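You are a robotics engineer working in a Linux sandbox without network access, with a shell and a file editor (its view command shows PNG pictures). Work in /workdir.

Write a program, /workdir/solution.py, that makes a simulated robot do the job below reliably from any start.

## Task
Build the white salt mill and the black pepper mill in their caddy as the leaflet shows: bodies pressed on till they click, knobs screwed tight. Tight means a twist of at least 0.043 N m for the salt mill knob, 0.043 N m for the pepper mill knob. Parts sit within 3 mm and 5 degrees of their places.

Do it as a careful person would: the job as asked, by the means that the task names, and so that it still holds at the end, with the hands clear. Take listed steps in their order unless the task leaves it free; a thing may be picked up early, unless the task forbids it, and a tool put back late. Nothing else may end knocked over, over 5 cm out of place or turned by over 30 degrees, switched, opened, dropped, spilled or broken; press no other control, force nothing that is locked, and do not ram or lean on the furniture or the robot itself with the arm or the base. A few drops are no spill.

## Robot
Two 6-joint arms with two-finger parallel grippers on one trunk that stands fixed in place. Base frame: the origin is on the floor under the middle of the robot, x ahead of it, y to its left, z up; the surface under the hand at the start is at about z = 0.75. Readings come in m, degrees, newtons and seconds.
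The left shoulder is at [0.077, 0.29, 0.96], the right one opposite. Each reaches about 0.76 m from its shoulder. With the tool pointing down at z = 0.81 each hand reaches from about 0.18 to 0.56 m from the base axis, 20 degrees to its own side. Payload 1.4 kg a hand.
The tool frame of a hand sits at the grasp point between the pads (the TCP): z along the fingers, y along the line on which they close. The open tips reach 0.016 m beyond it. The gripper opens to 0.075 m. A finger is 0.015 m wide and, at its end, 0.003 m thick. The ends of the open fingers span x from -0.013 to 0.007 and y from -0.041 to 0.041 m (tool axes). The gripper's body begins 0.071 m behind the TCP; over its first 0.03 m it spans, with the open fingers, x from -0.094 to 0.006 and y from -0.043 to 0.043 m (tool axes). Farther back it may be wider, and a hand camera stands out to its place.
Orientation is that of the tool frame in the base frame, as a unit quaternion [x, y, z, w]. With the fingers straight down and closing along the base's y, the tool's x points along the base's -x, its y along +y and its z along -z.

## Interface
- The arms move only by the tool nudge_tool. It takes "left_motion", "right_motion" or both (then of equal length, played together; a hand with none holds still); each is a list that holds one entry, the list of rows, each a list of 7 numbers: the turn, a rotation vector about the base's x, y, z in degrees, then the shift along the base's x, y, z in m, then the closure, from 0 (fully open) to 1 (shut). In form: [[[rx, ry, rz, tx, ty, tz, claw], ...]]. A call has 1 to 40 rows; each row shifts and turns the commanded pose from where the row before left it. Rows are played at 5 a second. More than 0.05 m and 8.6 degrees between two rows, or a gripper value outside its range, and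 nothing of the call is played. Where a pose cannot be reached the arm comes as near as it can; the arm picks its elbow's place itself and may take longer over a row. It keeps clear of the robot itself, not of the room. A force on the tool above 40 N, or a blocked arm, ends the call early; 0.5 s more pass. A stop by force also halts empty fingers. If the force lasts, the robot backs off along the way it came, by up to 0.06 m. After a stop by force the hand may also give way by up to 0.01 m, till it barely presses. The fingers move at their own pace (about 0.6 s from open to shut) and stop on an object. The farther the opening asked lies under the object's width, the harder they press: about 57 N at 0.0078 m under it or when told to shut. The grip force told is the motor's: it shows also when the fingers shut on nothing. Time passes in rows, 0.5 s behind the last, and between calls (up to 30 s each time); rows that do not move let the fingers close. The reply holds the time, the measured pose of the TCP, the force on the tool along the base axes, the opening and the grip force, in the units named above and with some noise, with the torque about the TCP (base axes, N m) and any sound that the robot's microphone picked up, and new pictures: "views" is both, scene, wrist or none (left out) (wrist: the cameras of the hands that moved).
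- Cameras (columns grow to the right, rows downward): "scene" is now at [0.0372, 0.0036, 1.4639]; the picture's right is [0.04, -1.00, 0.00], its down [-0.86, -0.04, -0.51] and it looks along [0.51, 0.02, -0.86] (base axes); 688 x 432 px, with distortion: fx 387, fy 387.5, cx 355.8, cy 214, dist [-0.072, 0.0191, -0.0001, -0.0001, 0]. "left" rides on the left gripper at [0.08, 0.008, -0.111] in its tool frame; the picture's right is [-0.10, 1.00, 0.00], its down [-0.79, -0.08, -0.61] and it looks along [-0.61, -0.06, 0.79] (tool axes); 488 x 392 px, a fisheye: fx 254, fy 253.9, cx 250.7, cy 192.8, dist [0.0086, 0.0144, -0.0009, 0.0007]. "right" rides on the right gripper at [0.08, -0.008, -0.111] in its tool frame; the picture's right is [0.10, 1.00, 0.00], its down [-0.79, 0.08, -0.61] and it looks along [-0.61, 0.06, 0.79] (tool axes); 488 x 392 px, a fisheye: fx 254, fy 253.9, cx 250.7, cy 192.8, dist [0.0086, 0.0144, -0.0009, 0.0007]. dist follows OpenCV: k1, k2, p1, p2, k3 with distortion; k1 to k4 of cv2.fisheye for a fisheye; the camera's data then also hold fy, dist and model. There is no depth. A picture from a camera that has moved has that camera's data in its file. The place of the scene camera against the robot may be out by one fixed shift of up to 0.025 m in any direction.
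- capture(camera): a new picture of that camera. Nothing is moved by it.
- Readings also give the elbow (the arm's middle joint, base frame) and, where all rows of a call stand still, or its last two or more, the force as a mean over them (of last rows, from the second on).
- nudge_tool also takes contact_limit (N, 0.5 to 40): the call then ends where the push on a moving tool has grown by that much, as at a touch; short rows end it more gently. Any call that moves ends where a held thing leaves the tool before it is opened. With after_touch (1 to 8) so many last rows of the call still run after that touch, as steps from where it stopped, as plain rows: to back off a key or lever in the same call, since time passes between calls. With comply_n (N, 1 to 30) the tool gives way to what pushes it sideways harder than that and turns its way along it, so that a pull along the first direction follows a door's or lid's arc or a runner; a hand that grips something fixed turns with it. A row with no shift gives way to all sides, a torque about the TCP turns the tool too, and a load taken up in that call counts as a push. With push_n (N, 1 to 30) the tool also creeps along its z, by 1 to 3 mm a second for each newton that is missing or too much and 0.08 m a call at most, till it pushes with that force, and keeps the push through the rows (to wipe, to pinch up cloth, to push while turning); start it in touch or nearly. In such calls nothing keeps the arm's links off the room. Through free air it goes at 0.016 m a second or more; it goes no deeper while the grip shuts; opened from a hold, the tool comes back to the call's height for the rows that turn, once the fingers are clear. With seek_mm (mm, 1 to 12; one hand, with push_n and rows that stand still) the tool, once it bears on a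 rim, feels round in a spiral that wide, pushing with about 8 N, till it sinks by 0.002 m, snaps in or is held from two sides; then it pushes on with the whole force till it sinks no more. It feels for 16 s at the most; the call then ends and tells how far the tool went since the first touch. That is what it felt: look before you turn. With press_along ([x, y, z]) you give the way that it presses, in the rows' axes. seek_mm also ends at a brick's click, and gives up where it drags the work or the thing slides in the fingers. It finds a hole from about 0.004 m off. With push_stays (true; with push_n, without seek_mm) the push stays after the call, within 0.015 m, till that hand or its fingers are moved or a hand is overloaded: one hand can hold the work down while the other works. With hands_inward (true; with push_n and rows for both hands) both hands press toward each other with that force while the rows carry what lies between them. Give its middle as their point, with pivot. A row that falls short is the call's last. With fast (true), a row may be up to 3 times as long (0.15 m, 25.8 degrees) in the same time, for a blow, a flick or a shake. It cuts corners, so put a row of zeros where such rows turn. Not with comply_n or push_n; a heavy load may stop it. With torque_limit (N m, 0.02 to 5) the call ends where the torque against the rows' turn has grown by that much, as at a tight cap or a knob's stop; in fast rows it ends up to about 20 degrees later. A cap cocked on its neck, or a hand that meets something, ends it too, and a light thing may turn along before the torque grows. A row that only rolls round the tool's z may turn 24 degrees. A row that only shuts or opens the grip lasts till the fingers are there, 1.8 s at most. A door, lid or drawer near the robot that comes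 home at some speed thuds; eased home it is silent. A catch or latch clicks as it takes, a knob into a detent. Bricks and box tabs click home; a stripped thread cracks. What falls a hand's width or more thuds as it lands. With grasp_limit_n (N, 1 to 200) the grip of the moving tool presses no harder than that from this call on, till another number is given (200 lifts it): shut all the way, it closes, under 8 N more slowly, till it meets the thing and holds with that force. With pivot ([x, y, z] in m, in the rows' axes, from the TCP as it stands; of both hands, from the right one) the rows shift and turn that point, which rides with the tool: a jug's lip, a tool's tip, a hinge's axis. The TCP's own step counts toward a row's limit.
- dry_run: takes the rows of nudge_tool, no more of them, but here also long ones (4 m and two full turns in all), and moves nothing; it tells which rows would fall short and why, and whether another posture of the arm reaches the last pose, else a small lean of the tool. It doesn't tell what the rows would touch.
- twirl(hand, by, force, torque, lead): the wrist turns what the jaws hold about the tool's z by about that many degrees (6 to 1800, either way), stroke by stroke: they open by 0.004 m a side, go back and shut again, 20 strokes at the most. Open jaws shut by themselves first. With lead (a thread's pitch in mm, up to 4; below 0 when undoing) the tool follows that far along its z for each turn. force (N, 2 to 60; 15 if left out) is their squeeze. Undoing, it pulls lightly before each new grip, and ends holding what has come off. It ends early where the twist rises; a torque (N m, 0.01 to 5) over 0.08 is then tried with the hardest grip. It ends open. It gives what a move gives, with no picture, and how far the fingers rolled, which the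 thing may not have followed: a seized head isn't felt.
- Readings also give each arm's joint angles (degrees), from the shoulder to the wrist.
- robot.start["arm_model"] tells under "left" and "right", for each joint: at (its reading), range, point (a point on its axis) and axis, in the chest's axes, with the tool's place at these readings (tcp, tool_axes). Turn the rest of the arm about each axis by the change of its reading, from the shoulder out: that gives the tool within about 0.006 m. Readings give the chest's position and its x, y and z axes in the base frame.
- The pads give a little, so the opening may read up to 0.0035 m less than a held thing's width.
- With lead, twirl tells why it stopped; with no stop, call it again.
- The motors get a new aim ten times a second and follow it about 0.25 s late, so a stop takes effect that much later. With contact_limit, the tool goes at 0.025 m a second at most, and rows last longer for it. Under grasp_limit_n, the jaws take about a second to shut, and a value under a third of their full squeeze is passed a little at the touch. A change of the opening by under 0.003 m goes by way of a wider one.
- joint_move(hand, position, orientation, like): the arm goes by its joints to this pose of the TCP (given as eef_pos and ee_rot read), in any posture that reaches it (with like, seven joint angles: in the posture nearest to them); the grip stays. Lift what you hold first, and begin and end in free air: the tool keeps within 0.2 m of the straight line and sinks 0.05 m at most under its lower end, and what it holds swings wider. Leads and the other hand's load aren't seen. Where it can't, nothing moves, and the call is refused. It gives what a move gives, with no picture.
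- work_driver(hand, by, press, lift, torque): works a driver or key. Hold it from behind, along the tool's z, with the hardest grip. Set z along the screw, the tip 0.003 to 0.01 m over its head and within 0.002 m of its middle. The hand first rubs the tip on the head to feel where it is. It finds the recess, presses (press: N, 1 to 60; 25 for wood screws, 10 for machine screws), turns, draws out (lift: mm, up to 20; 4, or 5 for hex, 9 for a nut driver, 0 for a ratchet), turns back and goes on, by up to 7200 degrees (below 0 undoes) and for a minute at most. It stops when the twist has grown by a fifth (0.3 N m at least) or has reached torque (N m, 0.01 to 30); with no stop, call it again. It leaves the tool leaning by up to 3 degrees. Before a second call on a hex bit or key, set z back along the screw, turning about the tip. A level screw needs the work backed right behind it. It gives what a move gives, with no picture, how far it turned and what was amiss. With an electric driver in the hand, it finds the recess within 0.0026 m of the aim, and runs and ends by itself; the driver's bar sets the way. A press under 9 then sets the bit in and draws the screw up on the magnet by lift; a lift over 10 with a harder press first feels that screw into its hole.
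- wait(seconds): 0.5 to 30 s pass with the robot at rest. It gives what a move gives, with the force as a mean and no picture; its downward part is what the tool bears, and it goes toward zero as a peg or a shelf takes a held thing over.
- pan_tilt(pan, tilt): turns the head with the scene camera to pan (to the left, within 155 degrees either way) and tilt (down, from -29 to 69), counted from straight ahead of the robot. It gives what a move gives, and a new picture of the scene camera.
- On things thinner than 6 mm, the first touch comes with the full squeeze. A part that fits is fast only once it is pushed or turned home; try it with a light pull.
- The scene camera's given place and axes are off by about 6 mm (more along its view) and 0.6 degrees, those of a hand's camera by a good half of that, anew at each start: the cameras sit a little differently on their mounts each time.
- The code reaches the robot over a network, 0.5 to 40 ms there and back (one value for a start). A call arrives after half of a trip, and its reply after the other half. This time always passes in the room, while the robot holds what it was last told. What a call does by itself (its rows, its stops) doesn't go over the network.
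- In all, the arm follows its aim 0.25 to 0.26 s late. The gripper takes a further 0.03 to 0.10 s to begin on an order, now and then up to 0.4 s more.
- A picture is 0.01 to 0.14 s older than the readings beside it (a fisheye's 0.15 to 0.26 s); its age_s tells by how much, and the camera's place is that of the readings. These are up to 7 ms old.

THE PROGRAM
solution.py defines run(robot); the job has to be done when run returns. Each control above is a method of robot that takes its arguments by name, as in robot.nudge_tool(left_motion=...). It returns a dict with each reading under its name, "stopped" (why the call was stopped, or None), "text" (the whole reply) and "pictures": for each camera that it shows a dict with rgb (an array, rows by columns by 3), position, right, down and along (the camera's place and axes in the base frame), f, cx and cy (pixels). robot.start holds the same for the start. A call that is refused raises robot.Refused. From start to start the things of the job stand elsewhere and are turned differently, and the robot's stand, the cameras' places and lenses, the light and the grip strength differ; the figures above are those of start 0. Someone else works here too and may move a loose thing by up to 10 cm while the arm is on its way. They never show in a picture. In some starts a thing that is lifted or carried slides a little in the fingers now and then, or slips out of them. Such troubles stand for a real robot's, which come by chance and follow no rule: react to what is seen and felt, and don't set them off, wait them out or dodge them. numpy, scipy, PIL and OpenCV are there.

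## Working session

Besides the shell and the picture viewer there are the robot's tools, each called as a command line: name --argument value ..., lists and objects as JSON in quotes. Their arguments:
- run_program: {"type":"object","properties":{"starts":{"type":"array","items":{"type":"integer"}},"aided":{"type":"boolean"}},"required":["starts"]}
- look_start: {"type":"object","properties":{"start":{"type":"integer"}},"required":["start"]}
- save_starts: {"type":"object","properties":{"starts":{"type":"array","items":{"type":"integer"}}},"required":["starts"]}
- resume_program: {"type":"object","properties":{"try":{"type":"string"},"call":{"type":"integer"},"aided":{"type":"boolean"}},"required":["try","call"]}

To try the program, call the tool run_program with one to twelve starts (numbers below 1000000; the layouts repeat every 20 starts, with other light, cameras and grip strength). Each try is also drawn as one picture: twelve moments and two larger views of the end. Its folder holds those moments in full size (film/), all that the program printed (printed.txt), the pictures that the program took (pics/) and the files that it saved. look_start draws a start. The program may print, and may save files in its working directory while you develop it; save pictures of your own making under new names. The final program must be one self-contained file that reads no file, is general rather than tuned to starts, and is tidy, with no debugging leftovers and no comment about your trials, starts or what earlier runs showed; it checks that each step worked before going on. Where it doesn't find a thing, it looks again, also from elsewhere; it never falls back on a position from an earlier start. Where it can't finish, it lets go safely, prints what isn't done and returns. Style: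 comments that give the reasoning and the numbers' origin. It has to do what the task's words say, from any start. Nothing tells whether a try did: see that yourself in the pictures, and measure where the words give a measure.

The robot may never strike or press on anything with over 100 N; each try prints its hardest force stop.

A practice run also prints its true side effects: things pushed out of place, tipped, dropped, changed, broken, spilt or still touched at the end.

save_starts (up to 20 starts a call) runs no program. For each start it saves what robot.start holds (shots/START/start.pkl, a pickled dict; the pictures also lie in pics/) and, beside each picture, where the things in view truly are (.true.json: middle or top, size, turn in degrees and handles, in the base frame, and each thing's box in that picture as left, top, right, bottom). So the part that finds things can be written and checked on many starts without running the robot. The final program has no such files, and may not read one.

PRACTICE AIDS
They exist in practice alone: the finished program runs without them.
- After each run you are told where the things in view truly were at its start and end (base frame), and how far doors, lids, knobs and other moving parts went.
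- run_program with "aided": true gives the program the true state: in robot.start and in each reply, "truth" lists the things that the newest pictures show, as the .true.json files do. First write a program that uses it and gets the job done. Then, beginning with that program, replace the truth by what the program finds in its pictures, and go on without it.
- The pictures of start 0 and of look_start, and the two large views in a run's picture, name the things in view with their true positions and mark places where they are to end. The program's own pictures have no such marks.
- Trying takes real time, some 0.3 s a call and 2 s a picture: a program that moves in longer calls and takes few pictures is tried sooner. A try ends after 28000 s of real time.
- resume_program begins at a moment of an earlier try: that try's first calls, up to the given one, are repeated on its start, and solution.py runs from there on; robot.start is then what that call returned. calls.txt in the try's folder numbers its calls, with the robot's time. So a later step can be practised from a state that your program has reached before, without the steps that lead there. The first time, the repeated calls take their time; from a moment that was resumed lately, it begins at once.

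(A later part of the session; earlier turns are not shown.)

```bash
cd /workdir; cp tmp/v29/solution.py solution.py; for r in runs/031_*; do echo == $r; grep -E "^(DROP|LAY|PUT|RESULT|SETBACK|GIVEN|  merit|surround|hunt| hunted)" $r/log.txt | cut -c1-170; done
```

```text
== runs/031_start127
surround right pepper foot lean 25 yaw 0 [12]
surround right pepper shaft lean 40 yaw 60 [24]
DROP pepper shaft row 4 z 76
SETBACK 32 Trying to fit the pepper shaft: dropped on purpose.
hunt pepper shaft 38
  merit 0.60 of 450 places, 8 views
LAY 47 pepper shaft [557.1 143.4 757. ] tilt 93 az -180 | true (94, 1.0, 0) [-1.9  1.4 -0. ]
 hunted cpu 6 True
surround left pepper shaft lean -50 yaw -180 [47]
surround left salt head lean 25 yaw 15 [65]
DROP salt head row 2 z 62
SETBACK 73 Trying to fit the salt head: dropped on purpose.
hunt salt head 80
  merit 0.56 of 505 places, 8 views
LAY 89 salt head [427.7 221.2 769.7] tilt 32 az -125 | true (0, 56.0, 0) [-8.3  1.2  2.7]
  merit 0.45 of 128 places, 3 views
LAY 93 salt head [427.9 223.1 767.7] tilt 1 az -172 | true (0, 56.0, 0) [-8.1  3.1  0.7]
 hunted cpu 8 True
RESULT salt head tilt 0 age 0 err [-8.1  3.1  0. ]
surround right pepper head lean 15 yaw 7 [93]
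DROP pepper head row 2 z 49
SETBACK 100 Trying to fit the pepper head: dropped on purpose.
hunt pepper head 106
  merit 0.71 of 520 places, 8 views
LAY 115 pepper head [ 501.6 -194.7  767. ] tilt 160 az -28 | true (0, -258.0, 0) [-7.4  2.3  0. ]
  merit 0.60 of 128 places, 3 views
LAY 118 pepper head [ 502.3 -194.8  767.5] tilt 1 az 30 | true (0, -258.0, 0) [-6.7  2.2  0.5]
 hunted cpu 7 True
RESULT pepper head tilt 0 age 0 err [-6.7  2.2  0. ]
surround left salt body lean 25 yaw -15 [118]
DROP salt body row 1 z 49
SETBACK 125 Trying to fit the salt body: dropped on purpose.
hunt salt body 132
  merit 0.75 of 795 places, 8 views
LAY 141 salt body [548.8 126.1 775.3] tilt 90 az -160 | true (91, 21.0, 0) [-7.2  2.1  0.3]
  merit 0.65 of 128 places, 3 views
LAY 145 salt body [548.3 125.8 775.4] tilt 91 az -160 | true (91, 21.0, 0) [-7.7  1.8  0.4]
 hunted cpu 8 True
surround left salt body lean -80 yaw -160 [145]
PUT salt body meant 92 true 91 0 [-8.9  3.4  0.8]
surround left salt body lean -45 yaw 95 [157]
PUT salt body meant 0 true 0 0 [-8.1  1.6  0. ]
RESULT salt body tilt 0 age 0 err [-8.1  1.6  0. ]
surround right pepper body lean 25 yaw 15 [168]
DROP pepper body row 1 z 56
SETBACK 175 Trying to fit the pepper body: dropped on purpose.
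hunt pepper body 180
  merit 0.69 of 812 places, 8 views
LAY 189 pepper body [ 490.9 -114.5  774.8] tilt 92 az -92 | true (91, 87.0, 0) [-7.1  2.5 -0.2]
  merit 0.63 of 128 places, 3 views
LAY 194 pepper body [ 489.8 -115.1  774.9] tilt 91 az -92 | true (91, 87.0, 0) [-8.2  1.9 -0.1]
 hunted cpu 10 True
surround right pepper body lean -70 yaw -92 [194]
PUT pepper body meant 0 true 0 0 [-6.9  1.7  0. ]
RESULT pepper body tilt 0 age 0 err [-6.9  1.7  0. ]
surround left salt ring lean 20 yaw -75 [206]
DROP salt ring row 3 z 98
SETBACK 213 Trying to fit the salt ring: dropped on purpose.
hunt salt ring 219
  merit 0.75 of 492 places, 8 views
LAY 228 salt ring [452.9 175.8 761.6] tilt 169 az 53 | true (0, 71.0, 0) [-7.1  1.8  4.6]
  merit 0.76 of 128 places, 3 views
LAY 232 salt ring [451.9 176.3 757.1] tilt 1 az -131 | true (0, 71.0, 0) [-8.1  2.3  0.1]
 hunted cpu 8 True
RESULT salt ring tilt 0 age 0 err [-8.1  2.3 -0. ]
surround right pepper ring lean -25 yaw 90 [232]
DROP pepper ring row 6 z 166
SETBACK 241 Trying to fit the pepper ring: dropped on purpose.
hunt pepper ring 246
  merit 0.48 of 407 places, 8 views
LAY 255 pepper ring [460.1 -44.6 763.5] tilt 152 az 34 | true (139, 18.0, 0) [-6.9  1.4 -3.5]
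  merit 0.41 of 128 places, 3 views
LAY 260 pepper ring [458.8 -44.7 766.5] tilt 141 az 77 | true (139, 18.0, 0) [-8.2  1.3 -0.5]
 hunted cpu 8 True
SETBACK 260 Trying to fit the pepper ring: no grip picks the pepper ring up.
hunt pepper ring 264
  merit 0.51 of 786 places, 18 views
LAY 283 pepper ring [459.4 -44.7 763.6] tilt 151 az 43 | true (139, 18.0, 0) [-7.6  1.3 -3.4]
  merit 0.42 of 128 places, 3 views
LAY 288 pepper ring [459.3 -44.7 766.9] tilt 141 az 77 | true (139, 18.0, 0) [-7.7  1.3 -0.1]
 hunted cpu 17 True
SETBACK 288 Trying to fit the pepper ring: no grip picks the pepper ring up.
hunt pepper ring 293
  merit 0.50 of 794 places, 18 views
LAY 312 pepper ring [459.7 -44.9 763.4] tilt 152 az 43 | true (139, 18.0, 0) [-7.3  1.1 -3.6]
  merit 0.42 of 128 places, 3 views
LAY 317 pepper ring [459.2 -44.6 766.5] tilt 139 az 77 | true (139, 18.0, 0) [-7.8  1.4 -0.5]
 hunted cpu 15 True
SETBACK 317 Trying to fit the pepper ring: no grip picks the pepper ring up.
GIVEN UP pepper ring
surround right pepper knob lean -20 yaw 0 [321]
DROP pepper knob row 5 z 87
SETBACK 328 Trying to fit the pepper knob: dropped on purpose.
hunt pepper knob 334
  merit 0.76 of 397 places, 8 views
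LAY 343 pepper knob [ 521.1 -286.5  760.6] tilt 56 az 120 | true (0, -23.0, 0) [-8.9  4.5  2.6]
  merit 0.74 of 128 places, 3 views
LAY 346 pepper knob [ 523.1 -289.6  758.9] tilt 2 az -135 | true (0, -23.0, 0) [-6.9  1.4  0.9]
 hunted cpu 8 True
RESULT pepper knob tilt 0 age 0 err [-6.9  1.4  0.6]
== runs/031_start148
surround right pepper foot lean 20 yaw 38 [12]
surround right pepper shaft lean 35 yaw 52 [24]
DROP pepper shaft row 3 z 80
SETBACK 32 Trying to fit the pepper shaft: dropped on purpose.
hunt pepper shaft 39
  merit 0.60 of 463 places, 8 views
LAY 48 pepper shaft [ 476.5 -102.1  764.8] tilt 86 az -137 | true (88, -136.0, 0) [ 7.5 -1.1  0.8]
 hunted cpu 6 True
SETBACK 48 Trying to fit the pepper shaft: no grip picks the pepper shaft up.
hunt pepper shaft 51
  merit 0.61 of 588 places, 18 views
LAY 70 pepper shaft [ 476.4 -102.7  764.2] tilt 87 az -136 | true (88, -136.0, 0) [ 7.4 -1.7  0.2]
 hunted cpu 14 True
SETBACK 70 Trying to fit the pepper shaft: no grip picks the pepper shaft up.
hunt pepper shaft 73
  merit 0.64 of 596 places, 18 views
LAY 92 pepper shaft [ 477.  -102.2  764.5] tilt 87 az -137 | true (88, -136.0, 0) [ 8.  -1.2  0.5]
 hunted cpu 12 True
SETBACK 92 Trying to fit the pepper shaft: no grip picks the pepper shaft up.
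GIVEN UP pepper shaft
surround left salt head lean 35 yaw -30 [95]
PUT salt head meant 0 true 0 0 [ 8.8 -1.4  0. ]
surround right salt head lean 15 yaw 38 [105]
DROP salt head row 1 z 38
SETBACK 112 Trying to fit the salt head: dropped on purpose.
hunt salt head 118
  merit 0.56 of 503 places, 8 views
LAY 127 salt head [ 265.7 -174.5  765.7] tilt 174 az -97 | true (180, -78.0, 0) [ 7.7 -0.5 -1.3]
  merit 0.59 of 128 places, 3 views
LAY 132 salt head [ 264.3 -173.1  767. ] tilt 174 az 113 | true (180, -78.0, 0) [6.3 0.9 0. ]
 hunted cpu 7 True
surround right salt head lean 135 yaw -82 [132]
PUT salt head meant 90 true 180 0 [ 21.4 -39.5   7. ]
surround left salt head lean -40 yaw -153 [144]
SETBACK 147 Trying to fit the salt head: something near the salt head has been moved.
hunt salt head 151
  merit 0.62 of 677 places, 18 views
LAY 170 salt head [288.6   7.4 766.3] tilt 177 az 41 | true (180, -44.0, 0) [ 8.6  0.4 -0.7]
  merit 0.63 of 128 places, 3 views
LAY 174 salt head [287.3   7.1 767.2] tilt 179 az 164 | true (180, -44.0, 0) [7.3 0.1 0.2]
 hunted cpu 17 True
surround left salt head lean -130 yaw 119 [174]
SETBACK 179 Trying to fit the salt head: the salt head slipped out of the fingers.
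hunt salt head 185
  merit 0.64 of 680 places, 18 views
LAY 204 salt head [291.    7.8 767. ] tilt 178 az 23 | true (180, -42.0, 0) [ 9.  -0.2 -0. ]
  merit -0.16 of 128 places, 3 views
LAY 208 salt head [305.6  52.1 782.2] tilt 35 az 67 | true (180, -41.0, 0) [ -2.4 -25.9  15.2]
 hunted cpu 15 True
surround left salt head lean 40 yaw 58 [208]
SETBACK 209 Trying to fit the salt head: something near the salt head has been moved.
GIVEN UP salt head
surround right pepper head lean 35 yaw 0 [213]
DROP pepper head row 1 z 31
SETBACK 221 Trying to fit the pepper head: dropped on purpose.
hunt pepper head 227
  merit 0.66 of 508 places, 8 views
LAY 236 pepper head [ 492.7 -409.4  767.9] tilt 154 az -94 | true (0, 49.0, 0) [ 2.7 -1.4  0.9]
  merit 0.61 of 128 places, 3 views
LAY 239 pepper head [ 494.9 -411.2  767.9] tilt 1 az 153 | true (0, 49.0, 0) [ 4.9 -3.2  0.9]
 hunted cpu 7 True
RESULT pepper head tilt 0 age 0 err [ 4.9 -3.2  0. ]
surround right salt body lean 30 yaw 60 [239]
DROP salt body row 2 z 57
SETBACK 247 Trying to fit the salt body: dropped on purpose.
hunt salt body 253
  merit 0.67 of 734 places, 8 views
LAY 262 salt body [468.9  65.5 775. ] tilt 91 az 2 | true (91, 1.0, 0) [ 9.9 -1.5 -0. ]
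  merit 0.57 of 128 places, 3 views
LAY 268 salt body [467.9  65.6 775. ] tilt 91 az 0 | true (91, 1.0, 0) [ 8.9 -1.4  0. ]
 hunted cpu 10 True
surround left salt body lean 115 yaw -180 [268]
PUT salt body meant 92 true 91 0 [ 8.3 -0.5 -0.4]
surround right salt body lean -50 yaw -8 [279]
PUT salt body meant 0 true 0 0 [ 7.8 -0.3  0. ]
RESULT salt body tilt 0 age 0 err [ 7.8 -0.3  0. ]
surround right pepper body lean 45 yaw 38 [290]
DROP pepper body row 5 z 150
SETBACK 296 Trying to fit the pepper body: dropped on purpose.
hunt pepper body 301
  merit 0.72 of 742 places, 8 views
LAY 310 pepper body [478.4 -14.9 775.2] tilt 94 az -170 | true (91, 10.0, 0) [ 8.4 -0.9  0.2]
  merit 0.58 of 128 places, 3 views
LAY 315 pepper body [478.4 -15.8 775.2] tilt 91 az -169 | true (91, 10.0, 0) [ 8.4 -1.8  0.2]
 hunted cpu 9 True
surround left pepper body lean -70 yaw -169 [315]
PUT pepper body meant 0 true 0 0 [11.   1.7  0. ]
RESULT pepper body tilt 0 age 0 err [11.   1.7  0. ]
surround left salt ring lean 45 yaw -15 [328]
DROP salt ring row 3 z 113
SETBACK 334 Trying to fit the salt ring: dropped on purpose.
SETBACK 337 Trying to fit the salt ring: a pose was out of reach.
hunt salt ring 342
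  merit 0.75 of 646 places, 18 views
LAY 361 salt ring [598.8 172.5 761.9] tilt 164 az 4 | true (0, -248.0, 0) [10.8 -2.5  4.9]
  merit 0.73 of 128 places, 3 views
LAY 365 salt ring [599.2 173.6 757. ] tilt 1 az -162 | true (0, -248.0, 0) [11.2 -1.4 -0. ]
 hunted cpu 15 True
RESULT salt ring tilt 0 age 0 err [11.2 -1.4 -0. ]
surround right pepper ring lean 30 yaw -8 [365]
DROP pepper ring row 3 z 91
SETBACK 372 Trying to fit the pepper ring: dropped on purpose.
hunt pepper ring 378
  merit 0.69 of 485 places, 8 views
LAY 387 pepper ring [ 473.6 -359.   762.7] tilt 159 az -60 | true (0, -87.0, 0) [ 4.6 -1.   5.7]
  merit 0.69 of 128 places, 3 views
LAY 390 pepper ring [ 473.5 -360.2  756.7] tilt 1 az -24 | true (0, -87.0, 0) [ 4.5 -2.2 -0.3]
 hunted cpu 8 True
RESULT pepper ring tilt 0 age 0 err [ 4.5 -2.2 -0. ]
surround right pepper knob lean 40 yaw 7 [390]
DROP pepper knob row 1 z 55
SETBACK 398 Trying to fit the pepper knob: dropped on purpose.
hunt pepper knob 405
  merit 0.81 of 435 places, 8 views
LAY 414 pepper knob [ 681.3 -258.6  760.5] tilt 50 az 172 | true (0, 59.0, 0) [ 4.3 -4.6  2.5]
  merit 0.82 of 128 places, 3 views
LAY 418 pepper knob [ 672.1 -261.6  767.2] tilt 47 az -170 | true (0, 59.0, 0) [-4.9 -7.6  9.2]
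 hunted cpu 8 True
surround right pepper knob lean -5 yaw 10 [418]
SETBACK 424 Trying to fit the pepper knob: stopped in row 2 (right hand): the held thing left the tool; the commanded pose is now the measured one.
hunt pepper knob 431
  merit 0.60 of 589 places, 18 views
LAY 450 pepper knob [ 743.2 -244.   760.9] tilt 56 az 167 | true (0, -65.0, 0) [ 1.2 -5.   2.9]
 hunted cpu 13 True
SETBACK 450 Trying to fit the pepper knob: no grip picks the pepper knob up.
hunt pepper knob 453
  merit 0.59 of 589 places, 18 views
LAY 472 pepper knob [ 743.9 -244.1  760.6] tilt 57 az 165 | true (0, -65.0, 0) [ 1.9 -5.1  2.6]
 hunted cpu 13 True
SETBACK 472 Trying to fit the pepper knob: no grip picks the pepper knob up.
GIVEN UP pepper knob
```

```bash
cd /workdir; ls; wc -l src/*.py solution.py; cmp solution.py tmp/v29/solution.py && echo same; ls runs | tail -20
```

```text
build.sh
cam.py
dev
kin.py
mkblob.py
mont.py
pics
runs
shots
show.py
solution.py
src
start0
tmp
zoom.py
   145 src/p1_kin.py
   182 src/p2_shapes.py
   323 src/p3_view.py
   216 src/p4_arm.py
   213 src/p5_find.py
   261 src/p6_world.py
   179 src/p7_plan.py
   259 src/p8_hands.py
   434 src/p9_job.py
  2019 solution.py
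  4231 total
same
029_start161
029_start162
029_start163
029_start164
029_start165
029_start166
029_start167
029_start168
029_start169
029_start170
029_start171
030_start120
030_start121
030_start122
030_start123
030_start124
030_start125
030_start126
031_start127
031_start148
```

```bash
cd /workdir; cat src/p1_kin.py src/p2_shapes.py
```

```text
"""Build the salt mill and the pepper mill in their caddy.

The leaflet's order is kept, each step for both mills: feet, shafts, rings, springs, bodies,
heads and knobs.

The parts fit with about 1 mm of play, while the fingertips lie several millimetres and degrees
from where the motors read them. So nothing is done by the readings alone. One Kalman filter
holds the errors of both arms, the seats of the cameras and the poses of all things; each picture
of a hand's camera corrects it by the outlines of the parts in view, the held one included.
Things are found, and found again when they have been moved or dropped, by their colour against
the wood.

Each step is checked: a grip by its width, a fit by the depth that the part is seen to reach, a
body by its click, a knob by its height and the twist that it takes. A step that fails is tried
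again after a new look, with another grip.

Units are metres, radians and newtons unless stated; poses are in the base frame.
"""
from collections import Counter, namedtuple
from functools import lru_cache
from itertools import product

import cv2
import numpy as np
from scipy.interpolate import PchipInterpolator
from scipy.spatial.transform import Rotation

MM, DEG = 0.001, np.pi / 180
UP = np.array([0.0, 0.0, 1.0])
TABLE = 0.75
SIDE = {"left": 1.0, "right": -1.0}


# ---------------------------------------------------------------- geometry

def unit(v):
    return v / np.maximum(np.linalg.norm(v, axis=-1, keepdims=True), 1e-12)


def skew(v):
    return np.array([[0, -v[2], v[1]], [v[2], 0, -v[0]], [-v[1], v[0], 0]])


def turn(vector):
    """Rotation matrix of a rotation vector."""
    return cv2.Rodrigues(np.array(vector, float))[0]


def turn_vector(R):
    return Rotation.from_matrix(R).as_rotvec()


def turn_onto(a, b):
    """The least rotation that lays the unit vector a on b."""
    axis = np.cross(a, b)
    return turn(unit(axis) * np.arctan2(np.linalg.norm(axis), a @ b))


def rx(a):
    return turn([a, 0, 0])


def ry(a):
    return turn([0, a, 0])


def rz(a):
    return turn([0, 0, a])


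def placed(cloud, p, R):
    """A cloud of points at one pose or at each of an array of poses."""
    return cloud @ np.swapaxes(R, -1, -2) + p[..., None, :]


def wrap(angle, period=2 * np.pi):
    return (angle + period / 2) % period - period / 2


# ---------------------------------------------------------------- the arm's chain

# Link lengths and joint ranges are those of robot.start["arm_model"]. Joint vectors here hold
# the six moving joints: swing, shoulder, elbow, wrist pitch, wrist yaw and roll.
UPPER_ARM, FOREARM, WRIST, HAND, CRANK = 0.264, (0.245, 0.06), 0.074, 0.1663, 0.044
LOWEST = np.array([-148, -88, -88, -178, -88, -118]) * DEG
HIGHEST = np.array([148, 118, 85, -2, 88, 118]) * DEG
DOWN = np.diag([-1.0, 1.0, -1.0])


def shoulder(side):
    return np.array([0.06, 0.3 * side, 0.96])


def attitude(heading, lean):
    """Tool axes with the fingers down, their tips swung toward the heading by lean."""
    return rz(heading) @ ry(-lean) @ DOWN


def forward(side, q):
    """TCP, tool axes, and a point on and the direction of each joint's axis."""
    swing = rz(q[0])
    upper, fore, wrist = (swing @ ry(a) for a in np.cumsum(q[1:4]))
    hand = wrist @ rx(q[4])
    links = [shoulder(side), swing[:, 0] * 0.02, upper[:, 2] * UPPER_ARM,
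             fore @ [FOREARM[0], 0, FOREARM[1]], -wrist[:, 2] * WRIST, np.zeros(3)]
    points = np.cumsum(links, axis=0)
    axes = np.array([UP, swing[:, 1], swing[:, 1], swing[:, 1], wrist[:, 0], hand[:, 2]])
    R = hand @ rz(q[5]) @ DOWN
    return points[5] + R @ [CRANK, 0, HAND], R, points, axes


def inverse(side, p, R):
    """Joint angles (elbow up) for a pose, or for arrays of poses; NaN beyond reach."""
    w = p - CRANK * R[..., 0] - HAND * R[..., 2] - shoulder(side)
    swing = np.arctan2(w[..., 1], w[..., 0])
    c, s = np.cos(swing)[..., None], np.sin(swing)[..., None]
    M = R @ DOWN
    ahead, across = c * M[..., 0, :] + s * M[..., 1, :], c * M[..., 1, :] - s * M[..., 0, :]
    pitch = np.arctan2(ahead[..., 2], M[..., 2, 2])
    u = np.hypot(w[..., 0], w[..., 1]) - 0.02 + WRIST * np.sin(pitch)
    v = w[..., 2] + WRIST * np.cos(pitch)
    fore = np.hypot(*FOREARM)
    c = (u * u + v * v - UPPER_ARM ** 2 - fore ** 2) / (2 * UPPER_ARM * fore)
    bend = np.arccos(np.where(np.abs(c) < 1, c, np.nan))
    lift = np.arctan2(u, v) - np.arctan2(fore * np.sin(bend), UPPER_ARM + fore * c)
    elbow = bend - np.arctan2(*FOREARM)
    return np.stack([swing, lift, elbow, pitch - lift - elbow, -np.arcsin(np.clip(across[..., 2], -1, 1)),
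                     np.arctan2(across[..., 0], across[..., 1])], axis=-1)


def leeway(q):
    """How far the joints are from their stops. A nearly straight elbow counts as a stop, and so
    does an arm so folded that its wrist nears its own shoulder."""
    room = np.minimum(q - np.maximum(LOWEST, [-9, -9, -64 * DEG, -9, -9, -9]), HIGHEST - q).min(axis=-1)
    return np.nan_to_num(np.minimum(room, 62 * DEG - q[..., 2] + q[..., 1]), nan=-1.0)


def weight_torques(p, R, points, axes):
    """Torque of gravity on each joint (N m), with rough link masses: only its trend matters."""
    middles = np.array([*((points[1:4] + points[2:5]) / 2), points[4] + R @ [0, 0, 0.03],
                        points[4] + R @ [0.01, 0, 0.08]])
    pull = -9.81 * np.array([1.4, 1.0, 0.45, 0.35, 0.7])[:, None] * UP
    moments = np.einsum("jkx,jx->jk", np.cross(middles - points[:, None], pull), axes)
    return np.triu(moments, -1).sum(axis=1)


# ---------------------------------------------------------------- shapes

ANGLES = np.linspace(0, 2 * np.pi, 128, endpoint=False)
OUTWARD = np.c_[np.cos(ANGLES), np.sin(ANGLES), 0 * ANGLES]
ROUND = np.cross(UP, OUTWARD)


def circle(radius, z, centre=(0, 0), hole=False):
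    """Rows of edge points: place, direction along the edge, direction out of the material."""
    return np.c_[OUTWARD * radius + [*centre, z], ROUND, -OUTWARD if hole else OUTWARD]


def line(a, b, out):
    n = max(2, int(np.linalg.norm(b - a) / MM))
    return np.c_[a + (b - a) * ((np.arange(n) + 0.5) / n)[:, None], np.tile(np.r_[unit(b - a), out], (n, 1))]


class Turned:
    """A turned part, from (radius, height) points in mm: smooth walls, sharp rims and its bore."""

    def __init__(self, walls, rims=(), holes=(), bore=((0, 0),)):
        self.walls = []
        for wall in walls:
            wall = np.array(wall) * MM
            along = np.r_[0, np.cumsum(np.linalg.norm(np.diff(wall, axis=0), axis=1))]
            curve = PchipInterpolator(along, wall)
            s = np.linspace(0, along[-1], max(3, int(along[-1] / (0.7 * MM))))
            self.walls.append(np.c_[curve(s), unit(curve(s, 1))[:, ::-1] * [1, -1]])
        self.profile, self.bore = np.vstack(self.walls)[:, :2], np.array(bore) * MM
        self.radius, self.height = self.profile.max(axis=0)
        self.rims = [circle(r * MM, z * MM) for r, z in rims] + [circle(r * MM, z * MM, hole=True) for r, z in holes]
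        self.cloud = np.unique(np.vstack(self.pieces()), axis=0)

    def pieces(self, least=0.0):
        """Convex slices about 11 mm thick, none thinner than the radius least."""
        cuts = [wall[np.linspace(0, len(wall) - 1, len(wall) // 16 + 2).astype(int), :2] for wall in self.walls]
        return [np.vstack([OUTWARD[::8] * max(r, least) + UP * z for r, z in pair])
                for wall in cuts for pair in zip(wall, wall[1:])]

    def radius_at(self, z):
        return np.interp(z, self.profile[:, 1], self.profile[:, 0])

    def depth(self, axes):
        """How far the part reaches under its middle when its axis points so."""
        r, z = self.profile.T
        return (np.hypot(axes[..., :1], axes[..., 1:2]) * r - axes[..., 2:] * (z - self.height / 2)).max(axis=-1)

    def on_its_side(self):
        """The part's axes when it lies on its side, for twelve directions."""
        # A slender part lies on its wide lower end and its tip.
        slope = (self.radius - self.profile[-1, 0]) / self.height * (self.height > 3 * self.radius)
        return [rz(a * DEG) @ ry(90 * DEG + slope) for a in range(0, 360, 30)]

    def inside(self, X, skin=0.2 * MM):
        r, z = np.hypot(X[..., 0], X[..., 1]), X[..., 2]
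        bore = np.interp(z, self.bore[:, 1], self.bore[:, 0])
        return (z > skin) & (z < self.height - skin) & (r < self.radius_at(z) - skin) & (r > bore + skin)

    def edges(self, eye):
        """The rims, and the points where the line of sight from eye grazes a wall."""
        rows = list(self.rims)
        far, bearing = np.hypot(eye[0], eye[1]) + 1e-9, np.arctan2(eye[1], eye[0])
        for wall in self.walls:
            graze = wall[:, 0] - wall[:, 3] * (eye[2] - wall[:, 1]) / np.maximum(wall[:, 2], 1e-3)
            seen = np.abs(graze) < far
            spread = np.arccos(graze[seen] / far)
            gap = far * np.cos(ANGLES - bearing)[:, None] - graze
            j, i = np.nonzero(gap[:, :-1] * gap[:, 1:] < 0)
            share = (gap[j, i] / (gap[j, i] - gap[j, i + 1]))[:, None]
            w = np.vstack([wall[seen], wall[seen], wall[i] * (1 - share) + wall[i + 1] * share])
            a = np.r_[bearing + spread, bearing - spread, ANGLES[j]]
            out = np.c_[np.cos(a), np.sin(a), 0 * a]
            X, normal = out * w[:, :1] + UP * w[:, 1:2], out * w[:, 2:3] + UP * w[:, 3:4]
            rows.append(np.c_[X, unit(np.cross(normal, eye - X)), normal])
        return np.vstack(rows)


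class Slab:
    """A block with round wells that stands on low pads, in mm."""

    def __init__(self, size, pads=0, wells=(), well_radius=0, well_depth=0):
        self.half, self.height = np.array(size[:2]) * MM / 2, size[2] * MM
        self.radius = np.hypot(*self.half)
        self.wells = np.reshape(wells, (-1, 2)) * MM
        self.well_radius, self.floor = well_radius * MM, self.height - well_depth * MM
        corners = [np.r_[self.half * k, 0] for k in ((1, 1), (-1, 1), (-1, -1), (1, -1))]
        low, top, rows = UP * pads * MM, UP * self.height, []
        self.cloud = np.array([corner + z for corner in corners for z in (low, top)])
        for a, b in zip(corners, corners[1:] + corners[:1]):
            rows += [line(a + low, b + low, unit(a + b)), line(a + top, b + top, unit(a + b)), line(a + low, a + top, unit(a))]
        self.rows = np.vstack(rows + [circle(self.well_radius, self.height, w, hole=True) for w in self.wells])

    def pieces(self, least=0.0):
        return [self.cloud]

    def inside(self, X, skin=0.2 * MM):
        solid = (np.abs(X[..., :2]) < self.half - skin).all(-1) & (X[..., 2] > skin) & (X[..., 2] < self.height - skin)
        for well in self.wells:
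            solid &= (np.linalg.norm(X[..., :2] - well, axis=-1) > self.well_radius + skin) | (X[..., 2] < self.floor)
        return solid

    def edges(self, eye):
        return self.rows


# The kit's sizes, as its outlines in the hands' pictures give them.
SHAPES = {
    "foot": Turned([[(26.1, 1), (26.1, 11.9)], [(19, 11.9), (19, 16.3), (18, 19)]],
                   [(26.1, 1), (26.1, 11.9), (18, 19), (8.1, 14)], [(14.9, 19), (4.9, 14)], [(0, 13.3), (14.9, 13.4)]),
    "ring": Turned([[(13.9, 0), (13.9, 3.8)], [(18.5, 3.8), (18.5, 13.9)]],
                   [(13.9, 0), (18.5, 3.8), (18.5, 13.9)], [(11.6, 13.9)], [(11.6, 0)]),
    "knob": Turned([[(9.5, 0), (9.9, 4), (9.9, 10), (8.7, 14), (8.2, 14.9)], [(8.2, 14.9), (1, 17.2)]],
                   [(9.5, 0), (8.2, 14.9)]),
    "spring": Turned([[(6.15, 0), (6.15, 15.4)]], [(6.15, 0), (6.15, 15.4)]),
    "head": Turned([[(13.6, 0), (13.6, 6)], [(23.4, 7.8), (23.6, 9), (24, 15), (23.15, 22), (20.2, 28.2)],
                    [(20.2, 28.2), (14, 32), (8, 34)]], [(13.6, 0), (23.4, 7.8), (20.2, 28.2)]),
    "body": Turned([[(26, 0), (26, 10), (25, 18), (22.65, 27), (21.1, 36), (20.2, 50), (21, 63), (23.1, 76), (23.1, 88)]],
                   [(26, 0), (23.1, 88)], [(14.65, 88)], [(14.65, 0)]),
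    "shaft": Turned([[(3.6, 0), (3.6, 10)], [(11.2, 10.1), (6.6, 23.8)], [(2.95, 23.8), (2.95, 122)], [(2.3, 122), (2.3, 133.7)]],
                    [(11.2, 10.1), (6.6, 23.8), (2.3, 133.7)]),
    "caddy": Slab((168, 83.6, 17.8), 1.8, [(-43, 4), (43, 4)], 27.7, 7.4),
    "holder": Slab((110, 48, 11.1)),
}

# For each part, in the leaflet's order, in mm: the height of its lower end over the foot's when
# it is home, and when it is first lined up (all from the ring on pass the shaft's tip); the
# height of the fingertips on it; and its width there. Then the grip's force in N.
Part = namedtuple("Part", "seat high grip width force")
PARTS = {kind: Part(*np.array(sizes[:4]) * MM, sizes[4]) for kind, sizes in {
    "foot": (0, 35, 8, 52, 30), "shaft": (4.6, 45, 58, 5, 60), "ring": (15.5, 152, 6.5, 37, 30),
    "spring": (28.6, 154, 5, 12.5, 15), "body": (12, 152, 66, 46, 50), "head": (94.3, 158, 10.5, 48, 40),
    "knob": (128.5, 158, 4.5, 19.5, 25)}.items()}
TIP = PARTS["shaft"].seat + SHAPES["shaft"].height

# A finger's outline as its own camera sees it, from the back edge round the tip to the outer
# edge: tool x, distance outward from the pad, tool z, in mm.
FINGER = np.array([(-32.3, 0, -21.6), (-6.5, 0, 14.1), (5.5, 0, 14.7), (6.8, 2.2, 13.6), (7.5, 6.6, -14.3),
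                   (9.6, 20.6, -53.8)]) * MM
FINGER_ROOT = np.array([(-60, 0, -62), (10, 0, -66), (10, 23, -64), (10, 23, -72), (-60, 23, -72)]) * MM


def finger_points(outline, opening, side):
    return (outline + [0, opening / 2, 0]) * [1, side, 1]


class Fingers:
    """The edges of both fingers in the tool frame."""

    def __init__(self, opening):
        rows = []
        for side in (-1, 1):
            corners = finger_points(FINGER, opening, side)
            rows += [line(a, b, unit(a + b - 2 * corners.mean(axis=0))) for a, b in zip(corners, corners[1:])]
        self.rows = np.vstack(rows)

    def edges(self, eye):
        return self.rows


def box(x0, x1, y0, y1, z0, z1, gap):
    """Points about gap apart on the faces of a box given in mm."""
    X = np.stack(np.meshgrid(*(np.linspace(a, b, int((b - a) / gap) + 2)
                               for a, b in ((x0, x1), (y0, y1), (z0, z1)))), axis=-1).reshape(-1, 3)
    return X[((X == X.min(axis=0)) | (X == X.max(axis=0))).any(axis=1)] * MM


BALL = unit(box(-1, 1, -1, 1, -1, 1, 1))


def hand_pieces(opening):
    """The hand as convex sets of points in the tool frame: fingers, body, motor and camera."""
    slices = [box(np.interp(-z, (-15, 74), (-7, -70)), 8, 0, np.interp(-z, (-15, 14, 54, 74), (3, 7, 21, 23)), z, z, 11)
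              for z in (15, 9, 2, -6, -14, -24, -34, -44, -54, -64, -74)]
    fingers = [finger_points(np.vstack(pair), opening, side) for pair in zip(slices, slices[1:]) for side in (-1, 1)]
    return fingers + [box(-94, 8, -43, 43, -101, -71, 13), box(-74, -14, -30, 30, -205, -110, 22),
                      box(66, 96, -22, 22, -135, -102, 16), box(10, 66, -8, 8, -150, -120, 20)]


@lru_cache(64)
def hand_cloud(opening):
    return np.unique(np.vstack(hand_pieces(opening)), axis=0)
```

```bash
cd /workdir; cat src/p3_view.py
```

```text
# ---------------------------------------------------------------- what is believed

class Belief:
    """A Kalman filter's state: small corrections to every uncertain quantity, and their covariance."""

    def __init__(self):
        self.x, self.P = np.zeros(0), np.zeros((0, 0))

    def add(self, spread):
        n = len(spread)
        self.x, self.P = np.pad(self.x, (0, n)), np.pad(self.P, (0, n))
        block = slice(len(self.x) - n, len(self.x))
        self.forget(block, spread)
        return block

    def forget(self, block, spread):
        self.x[block] = self.P[block, :] = self.P[:, block] = 0
        self.loosen(block, spread)

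    def loosen(self, block, spread):
        self.P[block, block] += np.diag(np.square(spread))

    def confirm(self, A):
        """A measurement A @ state, with unit noise, came out as expected."""
        AP = A @ self.P
        self.P -= AP.T @ np.linalg.solve(AP @ A.T + np.eye(len(A)), AP)

    def fade(self, block, kept, spread):
        self.x[block] *= kept
        self.P[block, :] *= kept
        self.P[:, block] *= kept
        self.loosen(block, spread * np.sqrt(1 - kept ** 2))


def spread(shift, tilt):
    """Standard deviations of a pose, from mm and degrees (one number or three of each)."""
    return np.r_[np.ones(3) * shift * MM, np.ones(3) * tilt * DEG]


class Frame:
    """An uncertain pose that rides on a parent frame, or on the room where that is None."""

    def __init__(self, belief, parent=None, p=np.zeros(3), R=np.eye(3), doubt=np.zeros(6)):
        self.belief, self.block = belief, belief.add(doubt)
        self.parent, self.p, self.R = parent, np.array(p, float), R

    def attach(self, parent, p, R, doubt):
        self.parent, self.p, self.R = parent, np.array(p, float), R
        self.belief.forget(self.block, doubt)

    def local(self):
        x = self.belief.x[self.block]
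        return self.p + x[:3], turn(x[3:]) @ self.R

    def pose(self):
        p, R = self.local()
        if self.parent is None:
            return p, R
        origin, axes = self.parent.pose()
        return origin + axes @ p, axes @ R

    def twists(self):
        """The frame's shift and turn about the room's origin for a unit of each state."""
        if self.parent is None:
            G, axes = np.zeros((6, len(self.belief.x))), np.eye(3)
        else:
            G, axes = self.parent.twists(), self.parent.pose()[1]
        G[:, self.block] = np.block([[axes, skew(self.pose()[0]) @ axes], [0 * axes, axes]])
        return G


class Thing(Frame):
    def __init__(self, belief, kind, mill=None):
        super().__init__(belief)
        self.kind, self.mill, self.shape = kind, mill, SHAPES.get(kind)
        self.name = f"{mill} {kind}" if mill else kind
        self.found = self.home = self.fallen = False
        # The glossy black parts mirror the table at their edges, and so look this much smaller.
        self.gloss = 0.22 * (mill == "pepper" and kind in ("body", "head", "knob"))

    def attach(self, parent, p, R, doubt):
        super().attach(parent, p, R, doubt)
        self.found = True

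    def carriers(self):
        """This thing, and the things that it stands on."""
        return [self, *self.parent.carriers()] if isinstance(self.parent, Thing) else [self]

    def known(self):
        return all(t.found for t in self.carriers())

    def pieces(self, least=0.0):
        return [placed(X, *self.pose()) for X in self.shape.pieces(least)]


# ---------------------------------------------------------------- pictures

class View:
    """A picture with its lens; the camera's pose is a Frame, so it follows the belief."""

    def __init__(self, picture, camera):
        self.camera, self.fisheye = camera, picture["model"] == "fisheye"
        self.K = np.array([[picture["f"], 0, picture["cx"]], [0, picture["fy"], picture["cy"]], [0, 0, 1.0]])
        self.dist = np.array(picture["dist"], float)
        self.rgb = picture["rgb"]
        self.image = cv2.GaussianBlur(self.rgb.astype(np.float32), (0, 0), 0.6)
        self.height, self.width = self.rgb.shape[:2]
        self.free = np.pad(np.ones((self.height - 8, self.width - 8), np.uint8), 4)
        if self.fisheye:
            v, u = np.ogrid[:self.height, :self.width]
            self.free[np.hypot(u - self.K[0, 2], v - self.K[1, 2]) > 1.06 * self.K[0, 0]] = 0
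        self.responses = {}
        self.refresh()

    def refresh(self):
        self.p, self.R = self.camera.pose()

    def project(self, X):
        c, k = (np.reshape(X, (-1, 3)) - self.p) @ self.R, self.dist
        if self.fisheye:
            r = np.hypot(c[:, 0], c[:, 1]) + 1e-12
            angle = np.arctan2(r, c[:, 2])
            scale = angle * np.polyval([*k[::-1], 1], np.minimum(angle, 1.4) ** 2) / r
            x, y = c[:, 0] * scale, c[:, 1] * scale
        else:
            x, y = c[:, :2].T / np.maximum(c[:, 2], 0.01)
            r2 = np.minimum(x * x + y * y, 2.5)
            scale = np.polyval([k[4], k[1], k[0], 1], r2)
            x, y = (x * scale + 2 * k[2] * x * y + k[3] * (r2 + 2 * x * x),
                    y * scale + 2 * k[3] * x * y + k[2] * (r2 + 2 * y * y))
        return np.c_[self.K[0, 0] * x + self.K[0, 2], self.K[1, 1] * y + self.K[1, 2]]

    def rays(self, uv):
        undistort = cv2.fisheye.undistortPoints if self.fisheye else cv2.undistortPoints
        xy = undistort(np.array(uv, float).reshape(-1, 1, 2), self.K, self.dist).reshape(-1, 2)
        return unit(np.c_[xy, np.ones(len(xy))] @ self.R.T)

    def on_plane(self, uv, z):
        d = self.rays(uv)
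        return self.p + d * ((z - self.p[2]) / np.minimum(d[:, 2], -1e-3))[:, None]

    def flow(self, X):
        """Pixels moved for a unit twist of the points: an array points x 2 x 6."""
        uv = self.project(X)
        g = np.stack([self.project(X + step) - uv for step in np.eye(3) * 1e-5], axis=2) * 1e5
        return np.concatenate([g, np.cross(X[:, None], g)], axis=2)

    def at(self, image, uv):
        u = np.clip(uv[..., 0] + 0.5, 0, self.width - 1).astype(int)
        return image[np.clip(uv[..., 1] + 0.5, 0, self.height - 1).astype(int), u]

    def sample(self, uv):
        uv = uv.astype(np.float32)
        return cv2.remap(self.image, uv[..., 0], uv[..., 1], cv2.INTER_CUBIC, borderMode=cv2.BORDER_REPLICATE)

    def cover(self, X, margin):
        """Mark the outline of the points X, and margin pixels round it, as not to be used."""
        if ((X - self.p) @ self.R[:, 2]).max() > 0:
            hull = cv2.convexHull(np.clip(self.project(X), -4000, 4000).round().astype(np.int32))
            cv2.fillConvexPoly(self.free, hull, 0)
            cv2.polylines(self.free, [hull], True, 0, 2 * margin + 1)

    def response(self, slack):
        """For eight directions, how clearly an edge runs that way within slack pixels."""
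        if slack not in self.responses:
            gx, gy = (cv2.Sobel(self.image, -1, k, 1 - k, scale=1 / 8) for k in (1, 0))
            xx, xy, yy = ((a * b).sum(axis=2) for a, b in ((gx, gx), (gx, gy), (gy, gy)))
            disc = cv2.getStructuringElement(cv2.MORPH_ELLIPSE, (2 * slack + 1,) * 2)
            maps, faint = [], 3 + 0.045 * self.image.mean(axis=2)
            for a in np.arange(8) * np.pi / 8:
                c, s = float(np.cos(a)), float(np.sin(a))
                share = (xx * c * c + 2 * xy * c * s + yy * s * s) / (xx + yy + faint ** 2)
                maps.append(cv2.GaussianBlur(cv2.dilate(share * share * self.free, disc), (0, 0), 0.3 + slack / 2))
            self.responses[slack] = np.stack(maps)
        return self.responses[slack]

    def edge_score(self, uv, normals, slack, unseen=0.2):
        """The response at outline points; points that can't be seen get a middling value."""
        u = np.clip(uv[..., 0] + 0.5, 0, self.width - 1).astype(np.int32)
        v = np.clip(uv[..., 1] + 0.5, 0, self.height - 1).astype(np.int32)
        way = np.round(np.arctan2(normals[..., 1], normals[..., 0]) * 8 / np.pi).astype(int) % 8
        return np.where(self.free[v, u], self.response(slack)[way, v, u], unseen)

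    def steps(self, uv, normals, reach):
        """Offset along the normals to the most likely colour step, and that step's strength."""
        s = np.arange(-np.ceil(2 * reach) - 3, np.ceil(2 * reach) + 4) / 2
        colours = self.sample(uv[:, None] + s[:, None] * normals[:, None])
        slope = np.linalg.norm(colours[:, 2:] - colours[:, :-2], axis=2)
        s, middle = s[2:-2], slope[:, 1:-1]
        peak = (middle >= slope[:, :-2]) & (middle > slope[:, 2:])
        merit = peak * np.sqrt(middle) * np.exp(-0.5 * (s / (0.8 * reach)) ** 2)
        i, j = np.arange(len(uv)), merit.argmax(axis=1)
        a, b, c = slope[i, j], slope[i, j + 1], slope[i, j + 2]
        strength = b * peak[i, j] / (4 + 0.08 * colours[i, j + 2].mean(axis=1))
        return s[j] + 0.25 * np.clip((a - c) / np.minimum(a - 2 * b + c, -1e-6), -1, 1), strength


def hidden(X, eye, solids):
    """Which points lie behind one of the solids, given as (shape, place, axes)."""
    out = np.zeros(len(X), bool)
    far = np.linalg.norm(eye - X, axis=1)
    way = (eye - X) / far[:, None]
    for shape, p, R in solids:
        x, e = (X - p) @ R, way @ R
        a = e[:, 0] ** 2 + e[:, 1] ** 2 + 1e-12
        b = (x[:, 0] * e[:, 0] + x[:, 1] * e[:, 1]) / a
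        half = np.sqrt(np.maximum(b * b - (x[:, 0] ** 2 + x[:, 1] ** 2 - shape.radius ** 2) / a, 0))
        ends = np.sort(np.c_[-x[:, 2], shape.height - x[:, 2]] / (e[:, 2:] + 1e-9), axis=1)
        first = np.maximum(np.maximum(-b - half, ends[:, 0]), 0.5 * MM)
        last = np.minimum(np.minimum(half - b, ends[:, 1]), far)
        k = np.nonzero((last > first) & ~out)[0]
        if len(k):
            s = first[k, None] + (last - first)[k, None] * np.linspace(0, 1, 28) ** 1.5
            out[k] = shape.inside(x[k, None] + s[..., None] * e[k, None]).any(axis=1)
    return out


def outline(view, shape, p, R, solids, gap=2.0):
    """The visible edge points of a shape, about gap pixels apart: in its own frame, and their
    outward normals in the picture."""
    rows = shape.edges((view.p - p) @ R)
    X = rows[:, :3] @ R.T + p
    uv = view.project(X)
    k = np.nonzero(view.at(view.free, uv))[0]
    cell = np.floor(uv[k] / gap).astype(int)
    k = k[np.unique(cell[:, 0] * 4096 + cell[:, 1], return_index=True)[1]]
    if len(k):
        k = k[~hidden(X[k], view.p, solids)]
    along, out = (view.project(X[k] + rows[k, i:i + 3] @ R.T * 1e-5) - uv[k] for i in (3, 6))
    normals = unit(along[:, ::-1] * [-1, 1])
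    return rows[k, :3], normals * np.where((normals * out).sum(axis=1) < 0, -1, 1)[:, None]


class Trace:
    """One thing's outline in one picture, and what it tells about their relative pose."""

    # What the edges can't tell, in pixels: a shift common to all of them, and a swelling by
    # blur and shadow.
    SCATTER, COMMON = 0.6, np.array([0.15, 0.15, 0.3])

    def __init__(self, view, thing, solids):
        self.view, self.thing = view, thing
        self.points, self.normals = outline(view, thing.shape, *thing.pose(), solids)
        self.support = 0.0

    def linearise(self):
        p, R = self.thing.pose()
        X = self.points @ R.T + p
        self.uv, self.flow = self.view.project(X), self.view.flow(X)
        self.G = self.thing.twists() - self.view.camera.twists()
        self.J = np.einsum("ni,nij->nj", self.normals, self.flow)

    def doubt(self):
        """How many pixels the outline may lie from where it is expected."""
        C = self.G @ self.thing.belief.P @ self.G.T
        return np.sqrt(np.einsum("nij,jk,nik->n", self.flow, C, self.flow).mean())

    def measure(self, reach):
        self.reach = reach
        self.offsets, strength = self.view.steps(self.uv, self.normals, reach)
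        self.offsets += self.thing.gloss
        self.clear = np.minimum(strength, 1) ** 2
        self.swell = 0.0

    def equations(self, change):
        """Rows A, y with A @ (change of the state) = y up to unit noise; stray edges count less."""
        miss = self.offsets - self.J @ (self.G @ change) - self.swell
        self.support = np.mean(np.sqrt(self.clear) * np.exp(-0.5 * (miss / 0.7) ** 2))
        scatter = self.SCATTER * max(1.0, self.reach / 2)
        weight = np.sqrt(self.clear / (1 + (miss / (0.3 * self.reach)) ** 2) ** 1.5) / scatter
        rows = np.c_[self.normals, np.ones(len(miss)), self.J, self.offsets] * weight[:, None]
        prior = np.pad(np.diag(1 / self.COMMON), ((0, 7), (0, 7)))
        T = np.linalg.qr(np.vstack([rows, prior]), mode="r")
        self.swell = np.linalg.solve(T[:3, :3], T[:3, 9] - T[:3, 3:9] @ (self.G @ change))[2]
        return T[3:9, 3:9] @ self.G, T[3:9, 9]


def search(belief, view, traces, rng, count=2500):
    """Move the state to where the outlines lie best on the picture's edges, by trying many
    draws from its uncertainty and then, ever more finely, round the best of them."""
    G = np.vstack([t.G for t in traces])
    values, vectors = np.linalg.eigh(G @ belief.P @ G.T)
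    kept = values > 1e-12
    to_state = belief.P @ G.T @ vectors[:, kept] / np.sqrt(values[kept])
    thin = max(1, sum(len(t.uv) for t in traces) // 250)
    uv, normals = (np.vstack([getattr(t, name)[::thin] for t in traces]) for name in ("uv", "normals"))
    moves = np.vstack([t.flow[::thin].reshape(-1, 6) @ t.G @ to_state for t in traces])
    _, sizes, modes = np.linalg.svd(moves / np.sqrt(len(uv)), full_matrices=False)
    modes, sizes = modes[sizes > 0.5], sizes[sizes > 0.5]
    moves = (moves @ modes.T).T.astype(np.float32)
    best, stride = np.zeros((1, len(sizes))), np.full(len(sizes), 1.3)
    for slack in (5, 3, 2, 1):
        if slack > 1 and sizes.max(initial=0) < 1.5 * slack:
            continue
        draws = best[rng.integers(len(best), size=count)] + stride * rng.standard_normal((count, len(sizes)))
        draws = np.vstack([best, draws])
        places = uv.astype(np.float32) + (draws.astype(np.float32) @ moves).reshape(len(draws), -1, 2)
        merit = view.edge_score(places, normals, slack).mean(axis=1) - 0.002 * (draws ** 2).sum(axis=1)
        best, stride = draws[np.argsort(-merit)[:12]], np.minimum(0.6 * slack / sizes, 0.5)
        count = 700
    belief.x += to_state @ modes.T @ best[0]
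    view.refresh()


def settle(belief, view, traces, prior, reaches):
    """Gauss-Newton steps of the state toward the edges, from the prior state; returns the
    covariance that would follow."""
    for reach in reaches:
        for trace in traces:
            trace.linearise()
            trace.measure(reach)
        change = np.zeros_like(prior)
        for _ in range(4):
            A, y = (np.concatenate(part) for part in zip(*(t.equations(change) for t in traces)))
            AP = A @ belief.P
            gain = np.linalg.solve(AP @ A.T + np.eye(len(y)), AP).T
            change = prior - belief.x + gain @ (y + A @ (belief.x - prior))
        belief.x += change
        view.refresh()
    P = belief.P - gain @ AP
    return (P + P.T) / 2
```

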